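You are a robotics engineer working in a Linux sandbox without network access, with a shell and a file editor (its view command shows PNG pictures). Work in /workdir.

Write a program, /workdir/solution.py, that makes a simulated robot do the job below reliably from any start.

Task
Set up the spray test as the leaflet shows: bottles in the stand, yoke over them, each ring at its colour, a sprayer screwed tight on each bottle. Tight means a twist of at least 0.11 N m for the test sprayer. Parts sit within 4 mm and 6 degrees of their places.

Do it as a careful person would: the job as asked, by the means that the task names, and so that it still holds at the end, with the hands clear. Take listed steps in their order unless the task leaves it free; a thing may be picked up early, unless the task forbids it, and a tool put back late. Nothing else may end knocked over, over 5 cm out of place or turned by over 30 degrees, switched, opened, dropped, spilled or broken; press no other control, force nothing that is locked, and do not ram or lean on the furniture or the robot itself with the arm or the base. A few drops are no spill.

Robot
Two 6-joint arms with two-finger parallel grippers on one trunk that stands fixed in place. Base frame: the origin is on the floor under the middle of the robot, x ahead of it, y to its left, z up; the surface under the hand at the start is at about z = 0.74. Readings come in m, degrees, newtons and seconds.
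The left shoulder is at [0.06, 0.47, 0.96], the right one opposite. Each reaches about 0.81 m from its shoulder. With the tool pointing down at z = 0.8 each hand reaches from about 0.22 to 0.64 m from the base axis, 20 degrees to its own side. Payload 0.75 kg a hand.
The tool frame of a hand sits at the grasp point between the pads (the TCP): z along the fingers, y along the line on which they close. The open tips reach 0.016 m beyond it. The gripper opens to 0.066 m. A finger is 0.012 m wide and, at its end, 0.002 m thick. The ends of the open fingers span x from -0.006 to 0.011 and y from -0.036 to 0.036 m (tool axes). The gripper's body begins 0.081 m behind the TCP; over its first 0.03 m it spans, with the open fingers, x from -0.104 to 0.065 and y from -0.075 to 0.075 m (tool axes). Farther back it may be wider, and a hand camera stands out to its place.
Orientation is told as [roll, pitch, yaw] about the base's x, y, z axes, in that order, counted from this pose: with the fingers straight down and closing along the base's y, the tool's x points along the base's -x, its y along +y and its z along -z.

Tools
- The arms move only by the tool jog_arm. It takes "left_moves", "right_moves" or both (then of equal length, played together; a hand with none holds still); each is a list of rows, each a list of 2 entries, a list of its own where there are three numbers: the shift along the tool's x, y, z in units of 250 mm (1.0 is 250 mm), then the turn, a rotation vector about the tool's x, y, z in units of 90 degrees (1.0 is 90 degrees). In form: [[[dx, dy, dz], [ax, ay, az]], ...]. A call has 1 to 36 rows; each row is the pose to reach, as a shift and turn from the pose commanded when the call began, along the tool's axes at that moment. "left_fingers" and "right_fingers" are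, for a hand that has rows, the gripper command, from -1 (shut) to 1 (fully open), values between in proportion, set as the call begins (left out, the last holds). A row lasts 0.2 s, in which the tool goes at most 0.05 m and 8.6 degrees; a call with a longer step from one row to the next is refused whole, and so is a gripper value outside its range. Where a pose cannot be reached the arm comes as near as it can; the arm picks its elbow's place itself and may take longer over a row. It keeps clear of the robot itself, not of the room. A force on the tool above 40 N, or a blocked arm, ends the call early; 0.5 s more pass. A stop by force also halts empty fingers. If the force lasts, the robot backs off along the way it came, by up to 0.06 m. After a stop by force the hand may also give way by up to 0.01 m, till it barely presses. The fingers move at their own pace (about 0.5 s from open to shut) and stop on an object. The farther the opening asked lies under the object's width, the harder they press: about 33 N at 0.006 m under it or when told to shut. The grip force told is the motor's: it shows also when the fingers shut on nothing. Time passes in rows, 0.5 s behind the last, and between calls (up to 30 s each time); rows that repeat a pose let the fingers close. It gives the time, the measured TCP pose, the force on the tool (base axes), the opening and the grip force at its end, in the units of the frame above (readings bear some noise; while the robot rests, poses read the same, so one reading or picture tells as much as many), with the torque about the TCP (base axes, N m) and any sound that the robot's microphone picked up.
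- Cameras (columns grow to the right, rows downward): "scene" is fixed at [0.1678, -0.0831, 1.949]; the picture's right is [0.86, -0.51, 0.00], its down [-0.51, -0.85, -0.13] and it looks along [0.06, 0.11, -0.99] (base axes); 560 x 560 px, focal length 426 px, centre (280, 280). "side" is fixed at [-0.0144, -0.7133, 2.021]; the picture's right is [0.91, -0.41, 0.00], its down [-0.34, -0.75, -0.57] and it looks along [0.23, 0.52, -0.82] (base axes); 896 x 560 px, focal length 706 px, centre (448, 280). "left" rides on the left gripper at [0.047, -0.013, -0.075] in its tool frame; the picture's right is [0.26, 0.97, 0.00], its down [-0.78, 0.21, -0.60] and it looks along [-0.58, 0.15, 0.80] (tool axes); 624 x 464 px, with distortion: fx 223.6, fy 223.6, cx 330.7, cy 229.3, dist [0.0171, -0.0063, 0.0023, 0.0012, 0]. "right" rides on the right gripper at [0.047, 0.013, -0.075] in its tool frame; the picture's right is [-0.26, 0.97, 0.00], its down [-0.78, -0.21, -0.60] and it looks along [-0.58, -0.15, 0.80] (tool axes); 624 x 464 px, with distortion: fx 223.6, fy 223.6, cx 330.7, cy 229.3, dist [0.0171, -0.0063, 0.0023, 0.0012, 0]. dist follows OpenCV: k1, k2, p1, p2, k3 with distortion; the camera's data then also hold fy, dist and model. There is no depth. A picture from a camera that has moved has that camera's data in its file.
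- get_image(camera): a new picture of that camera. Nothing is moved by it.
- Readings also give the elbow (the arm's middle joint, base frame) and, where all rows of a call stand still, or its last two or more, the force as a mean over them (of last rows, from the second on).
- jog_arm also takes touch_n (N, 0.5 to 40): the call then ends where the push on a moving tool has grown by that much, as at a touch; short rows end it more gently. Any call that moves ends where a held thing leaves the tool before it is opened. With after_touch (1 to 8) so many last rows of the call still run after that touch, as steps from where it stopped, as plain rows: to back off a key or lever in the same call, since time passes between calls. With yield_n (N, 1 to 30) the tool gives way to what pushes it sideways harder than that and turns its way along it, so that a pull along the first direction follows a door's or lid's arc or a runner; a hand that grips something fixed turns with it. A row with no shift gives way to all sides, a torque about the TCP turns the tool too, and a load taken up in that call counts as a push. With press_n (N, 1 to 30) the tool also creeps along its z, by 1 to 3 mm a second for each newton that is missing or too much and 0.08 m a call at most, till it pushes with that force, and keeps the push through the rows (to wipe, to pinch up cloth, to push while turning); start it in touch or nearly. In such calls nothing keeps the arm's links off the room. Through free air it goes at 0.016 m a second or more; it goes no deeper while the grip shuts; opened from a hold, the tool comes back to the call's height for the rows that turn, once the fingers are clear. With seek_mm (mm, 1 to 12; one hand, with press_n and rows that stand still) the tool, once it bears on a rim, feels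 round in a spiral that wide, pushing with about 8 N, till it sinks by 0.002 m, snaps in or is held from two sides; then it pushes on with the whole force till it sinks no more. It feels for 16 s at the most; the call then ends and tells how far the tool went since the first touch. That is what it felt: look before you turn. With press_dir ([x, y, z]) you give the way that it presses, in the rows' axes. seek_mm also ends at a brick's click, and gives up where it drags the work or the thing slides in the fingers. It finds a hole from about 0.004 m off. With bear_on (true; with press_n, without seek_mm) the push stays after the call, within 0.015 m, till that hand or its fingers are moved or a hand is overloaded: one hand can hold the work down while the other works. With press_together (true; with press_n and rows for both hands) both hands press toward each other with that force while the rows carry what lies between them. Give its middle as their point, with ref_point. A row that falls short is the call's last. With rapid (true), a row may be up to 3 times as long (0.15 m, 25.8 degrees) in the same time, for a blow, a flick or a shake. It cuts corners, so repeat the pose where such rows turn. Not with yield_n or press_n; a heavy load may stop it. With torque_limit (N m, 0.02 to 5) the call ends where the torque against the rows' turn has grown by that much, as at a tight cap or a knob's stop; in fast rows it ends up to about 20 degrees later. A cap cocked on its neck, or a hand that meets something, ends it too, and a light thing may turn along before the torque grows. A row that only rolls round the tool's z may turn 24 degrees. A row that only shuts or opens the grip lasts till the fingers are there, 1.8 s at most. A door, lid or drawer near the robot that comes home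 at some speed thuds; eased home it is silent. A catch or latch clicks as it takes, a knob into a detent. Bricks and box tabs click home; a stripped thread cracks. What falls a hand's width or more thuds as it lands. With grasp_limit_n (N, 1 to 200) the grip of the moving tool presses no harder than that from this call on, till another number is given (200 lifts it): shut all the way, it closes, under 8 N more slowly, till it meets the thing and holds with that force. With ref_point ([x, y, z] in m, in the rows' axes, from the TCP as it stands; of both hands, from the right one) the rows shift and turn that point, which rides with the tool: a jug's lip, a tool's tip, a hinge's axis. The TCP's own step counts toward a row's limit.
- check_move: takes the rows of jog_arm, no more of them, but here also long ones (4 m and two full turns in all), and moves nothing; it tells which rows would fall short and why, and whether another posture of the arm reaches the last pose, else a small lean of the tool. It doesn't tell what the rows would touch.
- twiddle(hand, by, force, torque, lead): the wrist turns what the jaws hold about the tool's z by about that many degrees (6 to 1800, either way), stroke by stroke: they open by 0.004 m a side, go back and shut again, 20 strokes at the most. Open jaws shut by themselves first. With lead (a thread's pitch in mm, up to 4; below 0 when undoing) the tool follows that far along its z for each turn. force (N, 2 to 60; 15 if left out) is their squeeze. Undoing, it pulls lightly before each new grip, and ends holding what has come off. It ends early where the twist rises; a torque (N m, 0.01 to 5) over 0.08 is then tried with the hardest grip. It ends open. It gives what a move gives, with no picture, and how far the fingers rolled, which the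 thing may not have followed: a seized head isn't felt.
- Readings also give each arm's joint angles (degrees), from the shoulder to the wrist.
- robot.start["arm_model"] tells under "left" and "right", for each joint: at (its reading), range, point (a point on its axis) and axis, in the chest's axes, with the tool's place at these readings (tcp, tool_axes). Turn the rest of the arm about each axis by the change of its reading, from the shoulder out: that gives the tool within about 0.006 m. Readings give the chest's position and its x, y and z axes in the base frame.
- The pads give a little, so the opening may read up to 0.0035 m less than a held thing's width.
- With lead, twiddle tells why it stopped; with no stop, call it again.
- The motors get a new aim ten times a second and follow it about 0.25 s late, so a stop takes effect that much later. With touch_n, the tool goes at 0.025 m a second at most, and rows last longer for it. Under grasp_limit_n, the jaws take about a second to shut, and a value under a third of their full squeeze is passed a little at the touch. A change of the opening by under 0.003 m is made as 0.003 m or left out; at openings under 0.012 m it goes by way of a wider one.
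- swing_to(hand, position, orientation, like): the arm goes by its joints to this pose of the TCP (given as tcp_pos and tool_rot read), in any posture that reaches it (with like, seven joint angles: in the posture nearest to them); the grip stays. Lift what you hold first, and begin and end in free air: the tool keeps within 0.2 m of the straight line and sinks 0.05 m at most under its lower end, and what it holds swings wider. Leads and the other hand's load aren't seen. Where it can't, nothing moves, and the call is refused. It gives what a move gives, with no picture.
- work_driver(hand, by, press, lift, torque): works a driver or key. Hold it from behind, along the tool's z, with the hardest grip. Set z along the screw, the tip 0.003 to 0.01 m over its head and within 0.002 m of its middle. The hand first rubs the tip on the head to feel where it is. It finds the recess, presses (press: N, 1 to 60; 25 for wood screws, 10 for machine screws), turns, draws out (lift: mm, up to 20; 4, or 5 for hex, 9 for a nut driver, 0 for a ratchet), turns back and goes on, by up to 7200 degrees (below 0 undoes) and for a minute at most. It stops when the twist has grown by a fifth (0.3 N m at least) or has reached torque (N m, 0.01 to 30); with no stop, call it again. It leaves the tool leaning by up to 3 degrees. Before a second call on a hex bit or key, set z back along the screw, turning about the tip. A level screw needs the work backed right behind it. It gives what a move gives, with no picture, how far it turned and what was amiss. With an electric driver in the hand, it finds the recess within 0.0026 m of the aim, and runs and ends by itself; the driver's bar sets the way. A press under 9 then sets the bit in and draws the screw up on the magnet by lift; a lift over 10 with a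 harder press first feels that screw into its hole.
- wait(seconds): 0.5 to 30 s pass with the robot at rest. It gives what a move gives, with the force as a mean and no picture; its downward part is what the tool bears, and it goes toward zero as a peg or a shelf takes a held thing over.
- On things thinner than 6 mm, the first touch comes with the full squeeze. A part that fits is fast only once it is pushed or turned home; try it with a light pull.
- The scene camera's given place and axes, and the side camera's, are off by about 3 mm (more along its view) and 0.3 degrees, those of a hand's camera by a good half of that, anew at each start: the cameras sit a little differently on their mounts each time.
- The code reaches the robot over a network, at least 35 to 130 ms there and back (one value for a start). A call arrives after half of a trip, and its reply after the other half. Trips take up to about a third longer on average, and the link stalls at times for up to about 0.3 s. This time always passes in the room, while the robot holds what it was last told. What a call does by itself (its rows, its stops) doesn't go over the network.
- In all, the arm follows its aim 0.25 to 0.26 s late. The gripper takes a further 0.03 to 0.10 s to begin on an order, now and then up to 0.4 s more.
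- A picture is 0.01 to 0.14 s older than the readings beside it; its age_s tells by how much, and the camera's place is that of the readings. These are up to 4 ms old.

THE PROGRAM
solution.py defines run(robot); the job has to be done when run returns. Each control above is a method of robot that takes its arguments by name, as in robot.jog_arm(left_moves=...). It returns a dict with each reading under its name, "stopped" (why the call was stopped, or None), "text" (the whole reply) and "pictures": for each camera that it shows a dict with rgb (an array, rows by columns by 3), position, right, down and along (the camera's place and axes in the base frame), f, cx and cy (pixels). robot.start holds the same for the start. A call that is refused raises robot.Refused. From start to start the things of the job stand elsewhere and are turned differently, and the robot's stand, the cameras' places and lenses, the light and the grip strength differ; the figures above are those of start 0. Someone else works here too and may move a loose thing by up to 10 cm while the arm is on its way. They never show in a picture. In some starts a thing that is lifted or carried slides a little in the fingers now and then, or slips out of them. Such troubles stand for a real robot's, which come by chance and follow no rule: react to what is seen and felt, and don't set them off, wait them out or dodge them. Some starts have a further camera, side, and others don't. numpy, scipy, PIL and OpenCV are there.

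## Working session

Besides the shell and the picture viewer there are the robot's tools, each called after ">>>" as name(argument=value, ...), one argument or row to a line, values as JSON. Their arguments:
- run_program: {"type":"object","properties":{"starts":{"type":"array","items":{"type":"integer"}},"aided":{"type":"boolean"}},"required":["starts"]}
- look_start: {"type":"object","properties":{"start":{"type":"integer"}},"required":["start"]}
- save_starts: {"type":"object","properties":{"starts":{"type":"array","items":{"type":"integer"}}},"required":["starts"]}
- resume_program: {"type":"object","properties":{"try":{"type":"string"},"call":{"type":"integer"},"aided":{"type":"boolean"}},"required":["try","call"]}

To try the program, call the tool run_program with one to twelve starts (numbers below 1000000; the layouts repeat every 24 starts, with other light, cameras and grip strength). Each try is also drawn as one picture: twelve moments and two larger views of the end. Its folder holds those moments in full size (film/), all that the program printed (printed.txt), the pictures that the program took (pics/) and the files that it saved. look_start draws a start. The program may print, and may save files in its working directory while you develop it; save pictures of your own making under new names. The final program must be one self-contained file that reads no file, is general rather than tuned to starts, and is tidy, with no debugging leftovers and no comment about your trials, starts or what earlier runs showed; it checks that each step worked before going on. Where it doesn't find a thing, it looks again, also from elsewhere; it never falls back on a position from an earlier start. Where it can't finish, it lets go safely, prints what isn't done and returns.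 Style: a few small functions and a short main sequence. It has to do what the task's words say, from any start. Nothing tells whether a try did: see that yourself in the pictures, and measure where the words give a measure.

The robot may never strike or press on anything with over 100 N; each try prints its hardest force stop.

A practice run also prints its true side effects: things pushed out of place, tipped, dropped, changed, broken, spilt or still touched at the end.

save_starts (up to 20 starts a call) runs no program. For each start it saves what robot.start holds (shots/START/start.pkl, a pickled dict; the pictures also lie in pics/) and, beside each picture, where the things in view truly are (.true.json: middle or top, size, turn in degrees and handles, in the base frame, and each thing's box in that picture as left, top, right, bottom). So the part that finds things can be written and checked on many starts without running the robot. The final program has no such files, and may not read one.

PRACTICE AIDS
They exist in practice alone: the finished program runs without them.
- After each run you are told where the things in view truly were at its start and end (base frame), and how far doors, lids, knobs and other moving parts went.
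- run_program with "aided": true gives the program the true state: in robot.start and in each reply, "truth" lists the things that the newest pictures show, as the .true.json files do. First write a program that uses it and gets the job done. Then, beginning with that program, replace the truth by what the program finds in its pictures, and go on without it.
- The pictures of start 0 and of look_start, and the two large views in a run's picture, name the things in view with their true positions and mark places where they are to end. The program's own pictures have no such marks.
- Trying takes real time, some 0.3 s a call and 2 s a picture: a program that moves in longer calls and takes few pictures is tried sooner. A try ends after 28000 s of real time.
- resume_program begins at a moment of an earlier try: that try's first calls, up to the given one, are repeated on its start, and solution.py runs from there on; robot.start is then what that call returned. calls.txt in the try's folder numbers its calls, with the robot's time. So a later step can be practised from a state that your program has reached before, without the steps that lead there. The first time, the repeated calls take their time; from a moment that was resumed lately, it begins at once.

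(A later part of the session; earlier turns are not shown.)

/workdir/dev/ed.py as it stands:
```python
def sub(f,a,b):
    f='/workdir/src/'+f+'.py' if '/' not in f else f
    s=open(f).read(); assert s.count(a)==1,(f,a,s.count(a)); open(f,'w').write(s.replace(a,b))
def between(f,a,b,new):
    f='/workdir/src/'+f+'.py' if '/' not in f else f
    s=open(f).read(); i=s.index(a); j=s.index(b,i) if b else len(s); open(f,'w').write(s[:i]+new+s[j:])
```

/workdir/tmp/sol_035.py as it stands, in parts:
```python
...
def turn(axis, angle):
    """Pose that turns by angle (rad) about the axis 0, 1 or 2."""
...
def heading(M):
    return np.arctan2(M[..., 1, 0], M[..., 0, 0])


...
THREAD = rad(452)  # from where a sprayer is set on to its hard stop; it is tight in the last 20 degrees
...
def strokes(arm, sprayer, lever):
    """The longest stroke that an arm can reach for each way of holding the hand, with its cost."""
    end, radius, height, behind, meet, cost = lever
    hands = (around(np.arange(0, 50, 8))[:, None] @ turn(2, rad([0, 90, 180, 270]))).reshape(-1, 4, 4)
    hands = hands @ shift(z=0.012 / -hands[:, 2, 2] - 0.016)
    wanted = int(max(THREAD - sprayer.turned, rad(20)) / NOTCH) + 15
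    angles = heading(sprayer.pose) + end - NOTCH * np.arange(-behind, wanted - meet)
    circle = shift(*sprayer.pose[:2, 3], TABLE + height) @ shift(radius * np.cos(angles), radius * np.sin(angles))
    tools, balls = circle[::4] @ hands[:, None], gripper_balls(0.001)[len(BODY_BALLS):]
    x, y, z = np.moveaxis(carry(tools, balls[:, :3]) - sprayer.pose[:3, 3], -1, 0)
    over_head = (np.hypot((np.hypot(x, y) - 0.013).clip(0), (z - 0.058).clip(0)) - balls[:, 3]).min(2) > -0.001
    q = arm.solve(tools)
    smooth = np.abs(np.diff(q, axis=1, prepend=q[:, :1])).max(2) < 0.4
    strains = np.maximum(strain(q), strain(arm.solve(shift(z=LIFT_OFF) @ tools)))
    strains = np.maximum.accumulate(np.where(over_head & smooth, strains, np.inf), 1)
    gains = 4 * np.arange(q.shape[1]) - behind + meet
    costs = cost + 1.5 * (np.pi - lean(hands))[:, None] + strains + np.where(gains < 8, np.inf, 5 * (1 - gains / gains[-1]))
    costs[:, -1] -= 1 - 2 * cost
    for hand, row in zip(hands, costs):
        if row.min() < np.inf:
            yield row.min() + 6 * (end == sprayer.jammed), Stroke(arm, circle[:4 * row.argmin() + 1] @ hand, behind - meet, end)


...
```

```bash
cd /workdir; export OMP_NUM_THREADS=1 OPENBLAS_NUM_THREADS=1
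(python dev/sim.py 18 20 5 > tmp/a0.txt 2>&1 &  python dev/sim.py 17 22 16 > tmp/b0.txt 2>&1; wait)
PYTHONPATH=dev python - <<'E'
from ed import *
sub('i_screw','''    """The longest stroke that an arm can reach for each way of holding the hand, with its cost."""''','''    """The longest stroke that an arm can reach for each way of holding the hand, with its cost.
    At the hard stop the fingertips should not lead with their flat side, where they could dig into the head."""''')
sub('i_screw','''    costs[:, -1] -= 1 - 2 * cost
''','''    _, flat, leading = (turn(2, heading(sprayer.pose) + end - max(THREAD - sprayer.turned, 0) - np.pi / 2)[:3, 0] @ hands[:, :3, :3]).T
    costs[:, -1] += 2 * cost - 1 + 2.5 * np.abs(flat) * leading.clip(0)
''')
E
(python dev/sim.py 18 20 5 > tmp/a.txt 2>&1 &  python dev/sim.py 17 22 16 > tmp/b.txt 2>&1; wait); cat tmp/a0.txt tmp/b0.txt tmp/a.txt tmp/b.txt | sed 's/calls.* yr:/ yr:/'
python dev/build.py tmp/sol_037.py; diff tmp/sol_035.py tmp/sol_037.py
```

```text
18 ok 29s  yr:1.9 Sl1:2.7@l24 Sr:2.2@r40@l32@r48@r48 Sl1:2.8@l0 Sr1:3.0@l24
20 ok 34s  yr:1.7 Sr1:8.5@l32 Sr:1.9@r32 Sr:1.2@l16 Sr2:3.4@r8
5 ok 29s  yr:1.4 Sr:1.2@r32 Sr1:2.8@r16 Sl1:2.8@r16 Sr2:7.0~ Sr1:2.8@r0
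17 ok 39s  yr:1.8 Sl:1.6@l8 Sr:2.4@l16 Sl1:2.8@l0 Sr2:3.5@l0
22 ok 34s  yr:1.8 Sl2:3.2@l24 Sr1:3.1@r40@l32 Sr4:7.8~ Sr1:2.8@l0 Sr4:8.6~ Sr1:2.7@l24
16 ok 27s  yr:1.4 Sr:1.4@r32 Sr2:4.6@r16 Sr1:5.8~ Sr1:2.9@r16 Sr3:5.7@r0
18 ok 30s  yr:1.9 Sl1:2.7@l24 Sr:2.2@r40@l32@r48@r40 Sl1:2.8@l0 Sr1:3.0@l24
20 ok 34s  yr:1.7 Sr1:8.5@l32 Sr:1.9@r32 Sr:1.2@l16 Sr2:3.4@r16
5 ok 27s  yr:1.4 Sr:1.2@r32 Sr1:2.8@r16 Sl1:2.8@r16 Sr2:7.0~ Sr1:2.8@r0
17 ok 41s  yr:1.8 Sl:1.6@l8 Sr:2.4@l16 Sl1:2.8@l0 Sr2:3.5@l0
22 ok 34s  yr:1.8 Sl2:3.2@l24 Sr1:3.1@r40@l32 Sr4:7.8~ Sr1:2.8@l0 Sr4:8.6~ Sr1:2.7@l24
16 ok 26s  yr:1.4 Sr:1.4@r32 Sr2:4.6@r16 Sr1:5.8~ Sr1:2.9@r16 Sr3:5.7@r0
2001 lines; over 140 wide: 0
990c990
<         if rack.share > 0.4:
---
>         if rack.share > 0.36:
1025a1026,1031
> def readjust(cell):
>     """Refines both arms' errors with all the present views."""
>     for arm in 2 * cell.arms:
>         adjust(cell, arm, [view for view in cell.views if view.camera is arm], False)
> 
> 
1559a1566
>     readjust(cell)
1563,1564c1570
<     for arm in 2 * cell.arms:
<         adjust(cell, arm, [view for view in cell.views if view.camera is arm], False)
---
>     readjust(cell)
1785c1791,1792
<     """The longest stroke that an arm can reach for each way of holding the hand, with its cost."""
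---
>     """The longest stroke that an arm can reach for each way of holding the hand, with its cost.
>     At the hard stop the fingertips should not lead with their flat side, where they could dig into the head."""
1801c1808,1809
<     costs[:, -1] -= 1 - 2 * cost
---
>     _, flat, leading = (turn(2, heading(sprayer.pose) + end - max(THREAD - sprayer.turned, 0) - np.pi / 2)[:3, 0] @ hands[:, :3, :3]).T
>     costs[:, -1] += 2 * cost - 1 + 2.5 * np.abs(flat) * leading.clip(0)
```

```bash
cd /workdir; ls; cmp solution.py tmp/sol_035.py && echo same035; diff tmp/sol_035.py tmp/sol_037.py
```

```text
dev
pics
runs
shots
solution.py
src
start0
tmp
same035
990c990
<         if rack.share > 0.4:
---
>         if rack.share > 0.36:
1025a1026,1031
> def readjust(cell):
>     """Refines both arms' errors with all the present views."""
>     for arm in 2 * cell.arms:
>         adjust(cell, arm, [view for view in cell.views if view.camera is arm], False)
> 
> 
1559a1566
>     readjust(cell)
1563,1564c1570
<     for arm in 2 * cell.arms:
<         adjust(cell, arm, [view for view in cell.views if view.camera is arm], False)
---
>     readjust(cell)
1785c1791,1792
<     """The longest stroke that an arm can reach for each way of holding the hand, with its cost."""
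---
>     """The longest stroke that an arm can reach for each way of holding the hand, with its cost.
>     At the hard stop the fingertips should not lead with their flat side, where they could dig into the head."""
1801c1808,1809
<     costs[:, -1] -= 1 - 2 * cost
---
>     _, flat, leading = (turn(2, heading(sprayer.pose) + end - max(THREAD - sprayer.turned, 0) - np.pi / 2)[:3, 0] @ hands[:, :3, :3]).T
>     costs[:, -1] += 2 * cost - 1 + 2.5 * np.abs(flat) * leading.clip(0)
```

```bash
cd /workdir; cp tmp/sol_037.py solution.py; python -m py_compile solution.py && wc -l solution.py; free -m; df -h . | tail -1; ps aux --sort=-%cpu | head -5
```

```text
2001 solution.py
               total        used        free      shared  buff/cache   available
Mem:            3984         371        3094          13         780        3612
Swap:              0           0           0
/dev/vda        252G   21G   61G  26% /
USER       PID %CPU %MEM    VSZ   RSS TTY      STAT START   TIME COMMAND
root     25176  0.5  0.0      0     0 ?        I    Dec25   1:29 [kdamond.0]
root         1  0.4  0.3  67516 15184 ?        S<Ll Dec25   5:16 /process_api --firecracker-init --addr 0.0.0.0:2024 --max-ws-buffer-size 32768 --block-local-connections --log-vsock-port 5002 --control-vsock-port 5001 --listen-vsock-port 2024 --tcp-readiness-only --auth-required
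root        51  0.1  0.0      0     0 ?        S    Dec25   1:16 [kswapd0]
```

>>> run_program(
  starts=[208,211,212,213,214,215,216,217,218,219],
)

```text
start 208: the program ran to its end; ended at 1287 s after 636 calls; force stops 0; side effects: none; picture: runs/037_start208/film.png
truly, at the start (base frame, m): neck yoke middle [0.555, 0.301, 0.76], turned -154.0 degrees; square test bottle middle [0.408, 0.475, 0.797], turned 39.0 degrees; blue lane ring middle [0.324, -0.322, 0.745], turned -117.0 degrees; square test bottle middle [0.306, 0.279, 0.797], turned -90.0 degrees; red lane ring middle [0.303, -0.179, 0.745], turned 58.0 degrees; square test bottle middle [0.371, 0.19, 0.797], turned -2.0 degrees; green lane ring middle [0.298, -0.417, 0.745], turned -98.0 degrees; square test bottle middle [0.476, 0.119, 0.797], turned 42.0 degrees; yellow lane ring middle [0.359, -0.248, 0.745], turned 84.0 degrees; test sprayer middle [0.537, -0.22, 0.757], turned 21.0 degrees; test sprayer middle [0.418, -0.287, 0.756], turned -179.0 degrees; test sprayer middle [0.548, -0.349, 0.754], turned -6.0 degrees; test sprayer middle [0.463, -0.459, 0.837], turned -90.0 degrees; leaflet middle [0.719, -0.07, 0.873], turned -90.0 degrees
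truly, at the end (base frame, m): neck yoke middle [0.441, -0.071, 0.853], turned -90.0 degrees; square test bottle middle [0.386, -0.016, 0.807], turned -92.0 degrees; blue lane ring middle [0.494, -0.017, 0.844], turned 21.0 degrees; square test bottle middle [0.386, -0.124, 0.807], turned -2.0 degrees; red lane ring middle [0.494, -0.124, 0.844], turned 87.0 degrees; square test bottle middle [0.494, -0.016, 0.807], turned -92.0 degrees; green lane ring middle [0.386, -0.016, 0.844], turned 39.0 degrees; square test bottle middle [0.494, -0.124, 0.807], turned 1.0 degrees; yellow lane ring middle [0.387, -0.125, 0.844], turned 81.0 degrees; test sprayer middle [0.392, -0.019, 0.837], turned 60.0 degrees; test sprayer middle [0.392, -0.12, 0.837], turned 125.0 degrees; test sprayer middle [0.496, -0.117, 0.837], turned 167.0 degrees; test sprayer middle [0.489, -0.011, 0.837], turned -136.0 degrees
The spray test is set up.

start 211: the program ran to its end; ended at 1363 s after 640 calls; force stops 0; side effects: none; picture: runs/037_start211/film.png
truly, at the start (base frame, m): neck yoke middle [0.44, 0.373, 0.76], turned -85.0 degrees; square test bottle middle [0.281, 0.507, 0.797], turned 42.0 degrees; blue lane ring middle [0.291, -0.274, 0.745], turned 3.0 degrees; square test bottle middle [0.292, 0.411, 0.797], turned -83.0 degrees; red lane ring middle [0.35, -0.159, 0.745], turned -99.0 degrees; square test bottle middle [0.287, 0.334, 0.797], turned -164.0 degrees; green lane ring middle [0.287, -0.372, 0.745], turned 98.0 degrees; square test bottle middle [0.377, 0.209, 0.797], turned -101.0 degrees; yellow lane ring middle [0.273, -0.165, 0.745], turned 27.0 degrees; test sprayer middle [0.485, -0.174, 0.752], turned -129.0 degrees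; test sprayer middle [0.499, -0.254, 0.757], turned 27.0 degrees; test sprayer middle [0.505, -0.34, 0.753], turned -1.0 degrees; test sprayer middle [0.413, -0.359, 0.837], turned -90.0 degrees; leaflet middle [0.669, 0.03, 0.873], turned -90.0 degrees
truly, at the end (base frame, m): neck yoke middle [0.391, 0.03, 0.853], turned -90.0 degrees; square test bottle middle [0.336, 0.084, 0.807], turned -3.0 degrees; blue lane ring middle [0.444, 0.083, 0.844], turned 135.0 degrees; square test bottle middle [0.336, -0.024, 0.807], turned -92.0 degrees; red lane ring middle [0.444, -0.024, 0.844], turned -70.0 degrees; square test bottle middle [0.444, 0.084, 0.807], turned 180.0 degrees; green lane ring middle [0.336, 0.084, 0.844], turned -128.0 degrees; square test bottle middle [0.444, -0.024, 0.807], turned -92.0 degrees; yellow lane ring middle [0.337, -0.024, 0.844], turned 50.0 degrees; test sprayer middle [0.34, -0.018, 0.837], turned 141.0 degrees; test sprayer middle [0.342, 0.08, 0.837], turned 57.0 degrees; test sprayer middle [0.444, -0.017, 0.837], turned 177.0 degrees; test sprayer middle [0.439, 0.089, 0.837], turned -135.0 degrees
Setback: the sprayer does not come tight
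The spray test is set up.

start 212: the program ran to its end; ended at 1310 s after 620 calls; force stops 0; side effects: none; picture: runs/037_start212/film.png
truly, at the start (base frame, m): neck yoke middle [0.544, 0.307, 0.76], turned -95.0 degrees; square test bottle middle [0.381, 0.439, 0.797], turned 129.0 degrees; blue lane ring middle [0.365, -0.224, 0.745], turned 104.0 degrees; square test bottle middle [0.373, 0.343, 0.797], turned -54.0 degrees; red lane ring middle [0.452, -0.202, 0.745], turned -5.0 degrees; square test bottle middle [0.406, 0.267, 0.797], turned -92.0 degrees; green lane ring middle [0.364, -0.52, 0.745], turned -133.0 degrees; square test bottle middle [0.408, 0.196, 0.797], turned 21.0 degrees; yellow lane ring middle [0.416, -0.305, 0.745], turned 116.0 degrees; test sprayer middle [0.603, -0.249, 0.757], turned 88.0 degrees; test sprayer middle [0.513, -0.297, 0.837], turned -90.0 degrees; test sprayer middle [0.513, -0.353, 0.837], turned -90.0 degrees; test sprayer middle [0.578, -0.411, 0.757], turned -73.0 degrees
truly, at the end (base frame, m): neck yoke middle [0.49, -0.021, 0.853], turned -90.0 degrees; square test bottle middle [0.436, 0.034, 0.807], turned 178.0 degrees; blue lane ring middle [0.544, 0.033, 0.844], turned -159.0 degrees; square test bottle middle [0.436, -0.074, 0.807], turned 88.0 degrees; red lane ring middle [0.544, -0.074, 0.844], turned -8.0 degrees; square test bottle middle [0.544, 0.034, 0.807], turned 89.0 degrees; green lane ring middle [0.436, 0.033, 0.844], turned 51.0 degrees; square test bottle middle [0.544, -0.074, 0.807], turned -91.0 degrees; yellow lane ring middle [0.435, -0.075, 0.844], turned 126.0 degrees; test sprayer middle [0.443, -0.076, 0.837], turned 73.0 degrees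; test sprayer middle [0.431, 0.038, 0.837], turned -128.0 degrees; test sprayer middle [0.54, -0.068, 0.837], turned -144.0 degrees; test sprayer middle [0.544, 0.027, 0.837], turned -2.0 degrees
The spray test is set up.

start 213: the program ran to its end; ended at 1372 s after 622 calls; force stops 0; side effects: none; picture: runs/037_start213/film.png
truly, at the start (base frame, m): neck yoke middle [0.411, 0.435, 0.76], turned -95.0 degrees; square test bottle middle [0.242, 0.614, 0.797], turned 165.0 degrees; blue lane ring middle [0.209, -0.228, 0.745], turned 118.0 degrees; square test bottle middle [0.242, 0.502, 0.797], turned -94.0 degrees; red lane ring middle [0.253, -0.063, 0.745], turned -126.0 degrees; square test bottle middle [0.245, 0.364, 0.797], turned 93.0 degrees; green lane ring middle [0.456, -0.345, 0.745], turned 28.0 degrees; square test bottle middle [0.222, 0.284, 0.797], turned 35.0 degrees; yellow lane ring middle [0.24, -0.146, 0.745], turned 150.0 degrees; test sprayer middle [0.455, -0.071, 0.755], turned -174.0 degrees; test sprayer middle [0.363, -0.147, 0.837], turned -90.0 degrees; test sprayer middle [0.469, -0.19, 0.758], turned -90.0 degrees; test sprayer middle [0.387, -0.303, 0.757], turned 117.0 degrees; leaflet middle [0.619, 0.13, 0.873], turned -90.0 degrees
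truly, at the end (base frame, m): neck yoke middle [0.34, 0.129, 0.853], turned -90.0 degrees; square test bottle middle [0.286, 0.076, 0.807], turned 88.0 degrees; blue lane ring middle [0.394, 0.183, 0.844], turned 33.0 degrees; square test bottle middle [0.286, 0.184, 0.807], turned 177.0 degrees; red lane ring middle [0.394, 0.076, 0.844], turned -33.0 degrees; square test bottle middle [0.394, 0.076, 0.807], turned 88.0 degrees; green lane ring middle [0.286, 0.183, 0.844], turned -39.0 degrees; square test bottle middle [0.394, 0.184, 0.807], turned -3.0 degrees; yellow lane ring middle [0.286, 0.075, 0.844], turned 81.0 degrees; test sprayer middle [0.293, 0.186, 0.837], turned 107.0 degrees; test sprayer middle [0.387, 0.186, 0.837], turned -106.0 degrees; test sprayer middle [0.396, 0.083, 0.837], turned 163.0 degrees; test sprayer middle [0.293, 0.074, 0.837], turned 71.0 degrees
The spray test is set up.

start 214: the program ran to its end; ended at 1436 s after 650 calls; force stops 0; side effects: none; picture: runs/037_start214/film.png
truly, at the start (base frame, m): neck yoke middle [0.542, 0.403, 0.76], turned -88.0 degrees; square test bottle middle [0.426, 0.602, 0.797], turned 85.0 degrees; blue lane ring middle [0.456, -0.296, 0.745], turned -3.0 degrees; square test bottle middle [0.378, 0.452, 0.797], turned 36.0 degrees; red lane ring middle [0.336, -0.142, 0.745], turned -3.0 degrees; square test bottle middle [0.365, 0.351, 0.797], turned -78.0 degrees; green lane ring middle [0.351, -0.331, 0.745], turned 159.0 degrees; square test bottle middle [0.383, 0.257, 0.797], turned -116.0 degrees; yellow lane ring middle [0.39, -0.187, 0.745], turned -90.0 degrees; test sprayer middle [0.43, -0.085, 0.766], turned -14.0 degrees; test sprayer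 middle [0.455, -0.145, 0.755], turned 179.0 degrees; test sprayer middle [0.613, -0.231, 0.757], turned 99.0 degrees; test sprayer middle [0.461, -0.316, 0.767], turned 144.0 degrees
truly, at the end (base frame, m): neck yoke middle [0.49, 0.079, 0.853], turned -90.0 degrees; square test bottle middle [0.544, 0.134, 0.807], turned -2.0 degrees; blue lane ring middle [0.543, 0.134, 0.844], turned 84.0 degrees; square test bottle middle [0.436, 0.134, 0.807], turned -2.0 degrees; red lane ring middle [0.543, 0.026, 0.844], turned -70.0 degrees; square test bottle middle [0.436, 0.026, 0.807], turned -2.0 degrees; green lane ring middle [0.435, 0.133, 0.844], turned -54.0 degrees; square test bottle middle [0.544, 0.026, 0.807], turned 88.0 degrees; yellow lane ring middle [0.436, 0.025, 0.844], turned 35.0 degrees; test sprayer middle [0.544, 0.019, 0.837], turned 5.0 degrees; test sprayer middle [0.438, 0.141, 0.837], turned 163.0 degrees; test sprayer middle [0.443, 0.026, 0.837], turned 89.0 degrees; test sprayer middle [0.543, 0.127, 0.837], turned -10.0 degrees
The spray test is set up.

start 215: the program ran to its end; ended at 1312 s after 618 calls; force stops 0; side effects: none; picture: runs/037_start215/film.png
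truly, at the start (base frame, m): neck yoke middle [0.565, 0.196, 0.76], turned -115.0 degrees; square test bottle middle [0.342, 0.382, 0.797], turned -13.0 degrees; blue lane ring middle [0.355, -0.371, 0.745], turned -105.0 degrees; square test bottle middle [0.323, 0.233, 0.797], turned 179.0 degrees; red lane ring middle [0.341, -0.288, 0.745], turned -62.0 degrees; square test bottle middle [0.317, 0.139, 0.797], turned 99.0 degrees; green lane ring middle [0.389, -0.469, 0.745], turned -94.0 degrees; square test bottle middle [0.299, 0.028, 0.797], turned -1.0 degrees; yellow lane ring middle [0.42, -0.351, 0.745], turned 43.0 degrees; test sprayer middle [0.667, -0.192, 0.757], turned 110.0 degrees; test sprayer middle [0.618, -0.256, 0.757], turned -46.0 degrees; test sprayer middle [0.611, -0.361, 0.76], turned 158.0 degrees; test sprayer middle [0.572, -0.419, 0.755], turned -33.0 degrees
truly, at the end (base frame, m): neck yoke middle [0.441, -0.07, 0.853], turned -90.0 degrees; square test bottle middle [0.386, -0.016, 0.807], turned -89.0 degrees; blue lane ring middle [0.495, -0.015, 0.844], turned 22.0 degrees; square test bottle middle [0.386, -0.124, 0.807], turned -92.0 degrees; red lane ring middle [0.494, -0.124, 0.844], turned -138.0 degrees; square test bottle middle [0.495, -0.015, 0.807], turned 90.0 degrees; green lane ring middle [0.387, -0.015, 0.844], turned 41.0 degrees; square test bottle middle [0.494, -0.124, 0.807], turned -2.0 degrees; yellow lane ring middle [0.387, -0.124, 0.844], turned 80.0 degrees; test sprayer middle [0.39, -0.118, 0.837], turned 148.0 degrees; test sprayer middle [0.493, -0.117, 0.837], turned -175.0 degrees; test sprayer middle [0.494, -0.023, 0.837], turned -1.0 degrees; test sprayer middle [0.388, -0.009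, 0.837], turned 168.0 degrees
Setback: the right arm was stopped: stopped in row 5 (right hand): the held thing left the tool; the commanded pose is now the measured one
The spray test is set up.

start 216: the program ran to its end; ended at 1285 s after 587 calls; force stops 0; side effects: none; picture: runs/037_start216/film.png
truly, at the start (base frame, m): neck yoke middle [0.544, 0.369, 0.76], turned -83.0 degrees; square test bottle middle [0.408, 0.558, 0.797], turned 69.0 degrees; blue lane ring middle [0.262, -0.268, 0.745], turned 11.0 degrees; square test bottle middle [0.396, 0.468, 0.797], turned -125.0 degrees; red lane ring middle [0.254, -0.092, 0.745], turned -78.0 degrees; square test bottle middle [0.292, 0.379, 0.797], turned 176.0 degrees; green lane ring middle [0.278, -0.402, 0.745], turned -151.0 degrees; square test bottle middle [0.316, 0.261, 0.797], turned -98.0 degrees; yellow lane ring middle [0.247, -0.189, 0.745], turned -94.0 degrees; test sprayer middle [0.31, -0.095, 0.757], turned 37.0 degrees; test sprayer middle [0.357, -0.133, 0.775], turned -119.0 degrees; test sprayer middle [0.413, -0.253, 0.837], turned -90.0 degrees; test sprayer middle [0.294, -0.303, 0.757], turned 28.0 degrees; leaflet middle [0.653, 0.016, 0.873], turned -87.0 degrees
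truly, at the end (base frame, m): neck yoke middle [0.39, 0.079, 0.853], turned -90.0 degrees; square test bottle middle [0.336, 0.026, 0.807], turned -2.0 degrees; blue lane ring middle [0.443, 0.133, 0.844], turned -69.0 degrees; square test bottle middle [0.444, 0.134, 0.807], turned 178.0 degrees; red lane ring middle [0.443, 0.026, 0.844], turned -160.0 degrees; square test bottle middle [0.336, 0.134, 0.807], turned 178.0 degrees; green lane ring middle [0.336, 0.133, 0.844], turned 125.0 degrees; square test bottle middle [0.444, 0.026, 0.807], turned -93.0 degrees; yellow lane ring middle [0.335, 0.025, 0.844], turned 52.0 degrees; test sprayer middle [0.343, 0.135, 0.837], turned 104.0 degrees; test sprayer middle [0.447, 0.14, 0.837], turned 156.0 degrees; test sprayer middle [0.438, 0.03, 0.837], turned -129.0 degrees; test sprayer middle [0.341, 0.021, 0.837], turned 48.0 degrees
The spray test is set up.

start 217: the program ran to its end; ended at 1110 s after 526 calls; force stops 0; side effects: none; picture: runs/037_start217/film.png
truly, at the start (base frame, m): neck yoke middle [0.526, 0.31, 0.76], turned 7.0 degrees; square test bottle middle [0.259, 0.47, 0.797], turned -88.0 degrees; blue lane ring middle [0.253, -0.375, 0.745], turned 126.0 degrees; square test bottle middle [0.295, 0.398, 0.797], turned -40.0 degrees; red lane ring middle [0.273, -0.197, 0.745], turned -145.0 degrees; square test bottle middle [0.296, 0.235, 0.797], turned -58.0 degrees; green lane ring middle [0.334, -0.451, 0.745], turned -24.0 degrees; square test bottle middle [0.28, 0.135, 0.797], turned 30.0 degrees; yellow lane ring middle [0.28, -0.267, 0.745], turned 175.0 degrees; test sprayer middle [0.463, -0.146, 0.755], turned 75.0 degrees; test sprayer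 middle [0.507, -0.28, 0.757], turned -63.0 degrees; test sprayer middle [0.413, -0.353, 0.837], turned -90.0 degrees; test sprayer middle [0.413, -0.409, 0.837], turned -90.0 degrees
truly, at the end (base frame, m): neck yoke middle [0.391, -0.019, 0.853], turned -90.0 degrees; square test bottle middle [0.336, 0.034, 0.807], turned 178.0 degrees; blue lane ring middle [0.444, 0.034, 0.844], turned -32.0 degrees; square test bottle middle [0.336, -0.074, 0.807], turned 178.0 degrees; red lane ring middle [0.444, -0.073, 0.844], turned -145.0 degrees; square test bottle middle [0.444, 0.034, 0.807], turned -93.0 degrees; green lane ring middle [0.337, 0.034, 0.844], turned -55.0 degrees; square test bottle middle [0.444, -0.074, 0.807], turned -2.0 degrees; yellow lane ring middle [0.337, -0.074, 0.844], turned -145.0 degrees; test sprayer middle [0.338, -0.067, 0.837], turned 164.0 degrees; test sprayer middle [0.338, 0.041, 0.837], turned 163.0 degrees; test sprayer middle [0.438, 0.039, 0.837], turned -130.0 degrees; test sprayer middle [0.439, -0.069, 0.837], turned -136.0 degrees
The spray test is set up.

start 218: the program ran to its end; ended at 1300 s after 612 calls; force stops 0; side effects: none; picture: runs/037_start218/film.png
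truly, at the start (base frame, m): neck yoke middle [0.501, 0.356, 0.76], turned -179.0 degrees; square test bottle middle [0.234, 0.49, 0.797], turned 128.0 degrees; blue lane ring middle [0.237, -0.334, 0.745], turned -61.0 degrees; square test bottle middle [0.264, 0.409, 0.797], turned -100.0 degrees; red lane ring middle [0.295, -0.229, 0.745], turned 91.0 degrees; square test bottle middle [0.32, 0.309, 0.797], turned -55.0 degrees; green lane ring middle [0.24, -0.5, 0.745], turned -59.0 degrees; square test bottle middle [0.242, 0.199, 0.797], turned -71.0 degrees; yellow lane ring middle [0.222, -0.191, 0.745], turned 53.0 degrees; test sprayer middle [0.245, -0.21, 0.757], turned 54.0 degrees; test sprayer middle [0.449, -0.266, 0.754], turned 0.0 degrees; test sprayer middle [0.363, -0.303, 0.837], turned -90.0 degrees; test sprayer middle [0.247, -0.404, 0.756], turned -42.0 degrees; leaflet middle [0.664, 0.01, 0.873], turned -97.0 degrees
truly, at the end (base frame, m): neck yoke middle [0.341, 0.03, 0.853], turned -90.0 degrees; square test bottle middle [0.286, 0.084, 0.807], turned 87.0 degrees; blue lane ring middle [0.394, 0.084, 0.844], turned -135.0 degrees; square test bottle middle [0.286, -0.024, 0.807], turned 177.0 degrees; red lane ring middle [0.394, -0.023, 0.844], turned -175.0 degrees; green lane ring middle [0.286, 0.084, 0.844], turned 155.0 degrees; yellow lane ring middle [0.287, -0.024, 0.844], turned -34.0 degrees; test sprayer middle [0.288, -0.017, 0.837], turned 163.0 degrees; test sprayer middle [0.293, 0.084, 0.837], turned 87.0 degrees; test sprayer middle [0.389, 0.089, 0.837], turned -143.0 degrees; test sprayer middle [0.391, -0.018, 0.837], turned -153.0 degrees
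Setback: the sprayer is not where it should be
The spray test is set up.

start 219: the program ran to its end; ended at 1118 s after 523 calls; force stops 0; side effects: none; picture: runs/037_start219/film.png
truly, at the start (base frame, m): neck yoke middle [0.484, 0.244, 0.76], turned -92.0 degrees; square test bottle middle [0.465, 0.483, 0.797], turned -37.0 degrees; blue lane ring middle [0.348, -0.334, 0.745], turned -45.0 degrees; square test bottle middle [0.323, 0.411, 0.797], turned -38.0 degrees; red lane ring middle [0.246, -0.18, 0.745], turned 128.0 degrees; square test bottle middle [0.34, 0.307, 0.797], turned 16.0 degrees; green lane ring middle [0.263, -0.372, 0.745], turned 27.0 degrees; square test bottle middle [0.319, 0.138, 0.797], turned 80.0 degrees; yellow lane ring middle [0.282, -0.294, 0.745], turned -96.0 degrees; test sprayer middle [0.382, -0.172, 0.756], turned -79.0 degrees; test sprayer middle [0.413, -0.297, 0.837], turned -90.0 degrees; test sprayer middle [0.518, -0.303, 0.755], turned 73.0 degrees; test sprayer middle [0.493, -0.376, 0.758], turned -71.0 degrees; leaflet middle [0.696, 0.05, 0.873], turned -93.0 degrees
truly, at the end (base frame, m): neck yoke middle [0.391, -0.019, 0.853], turned -90.0 degrees; square test bottle middle [0.444, 0.034, 0.807], turned -92.0 degrees; blue lane ring middle [0.444, 0.034, 0.844], turned 52.0 degrees; square test bottle middle [0.336, 0.034, 0.807], turned -92.0 degrees; red lane ring middle [0.444, -0.073, 0.844], turned -8.0 degrees; square test bottle middle [0.336, -0.074, 0.807], turned -2.0 degrees; green lane ring middle [0.337, 0.034, 0.844], turned 155.0 degrees; square test bottle middle [0.444, -0.074, 0.807], turned 87.0 degrees; yellow lane ring middle [0.337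, -0.074, 0.844], turned -85.0 degrees; test sprayer middle [0.336, -0.067, 0.837], turned 177.0 degrees; test sprayer middle [0.439, 0.039, 0.837], turned -130.0 degrees; test sprayer middle [0.343, 0.036, 0.837], turned 107.0 degrees; test sprayer middle [0.44, -0.068, 0.837], turned -145.0 degrees
The spray test is set up.
```

```bash
cd /workdir; grep -n '"side"\|side camera\|"scene"' solution.py; ls runs/037_start218; ls shots | head -30; for d in shots/*; do ls $d/pics | grep -c side.png; done | sort | uniq -c; for d in runs/03[3-7]_*; do ls $d/pics 2>/dev/null | grep -c side; done | sort -n | uniq -c | head
```

```text
calls.txt
film
film.png
pics
printed.txt
solution.py
0
1
10
11
12
13
14
15
16
17
18
19
2
20
21
22
23
24
25
26
27
28
29
3
30
31
33
4
5
57
     35 1
     21 6
     14 8
      3 10
      2 12
      1 14
      1 16
      1 20
      1 22
```

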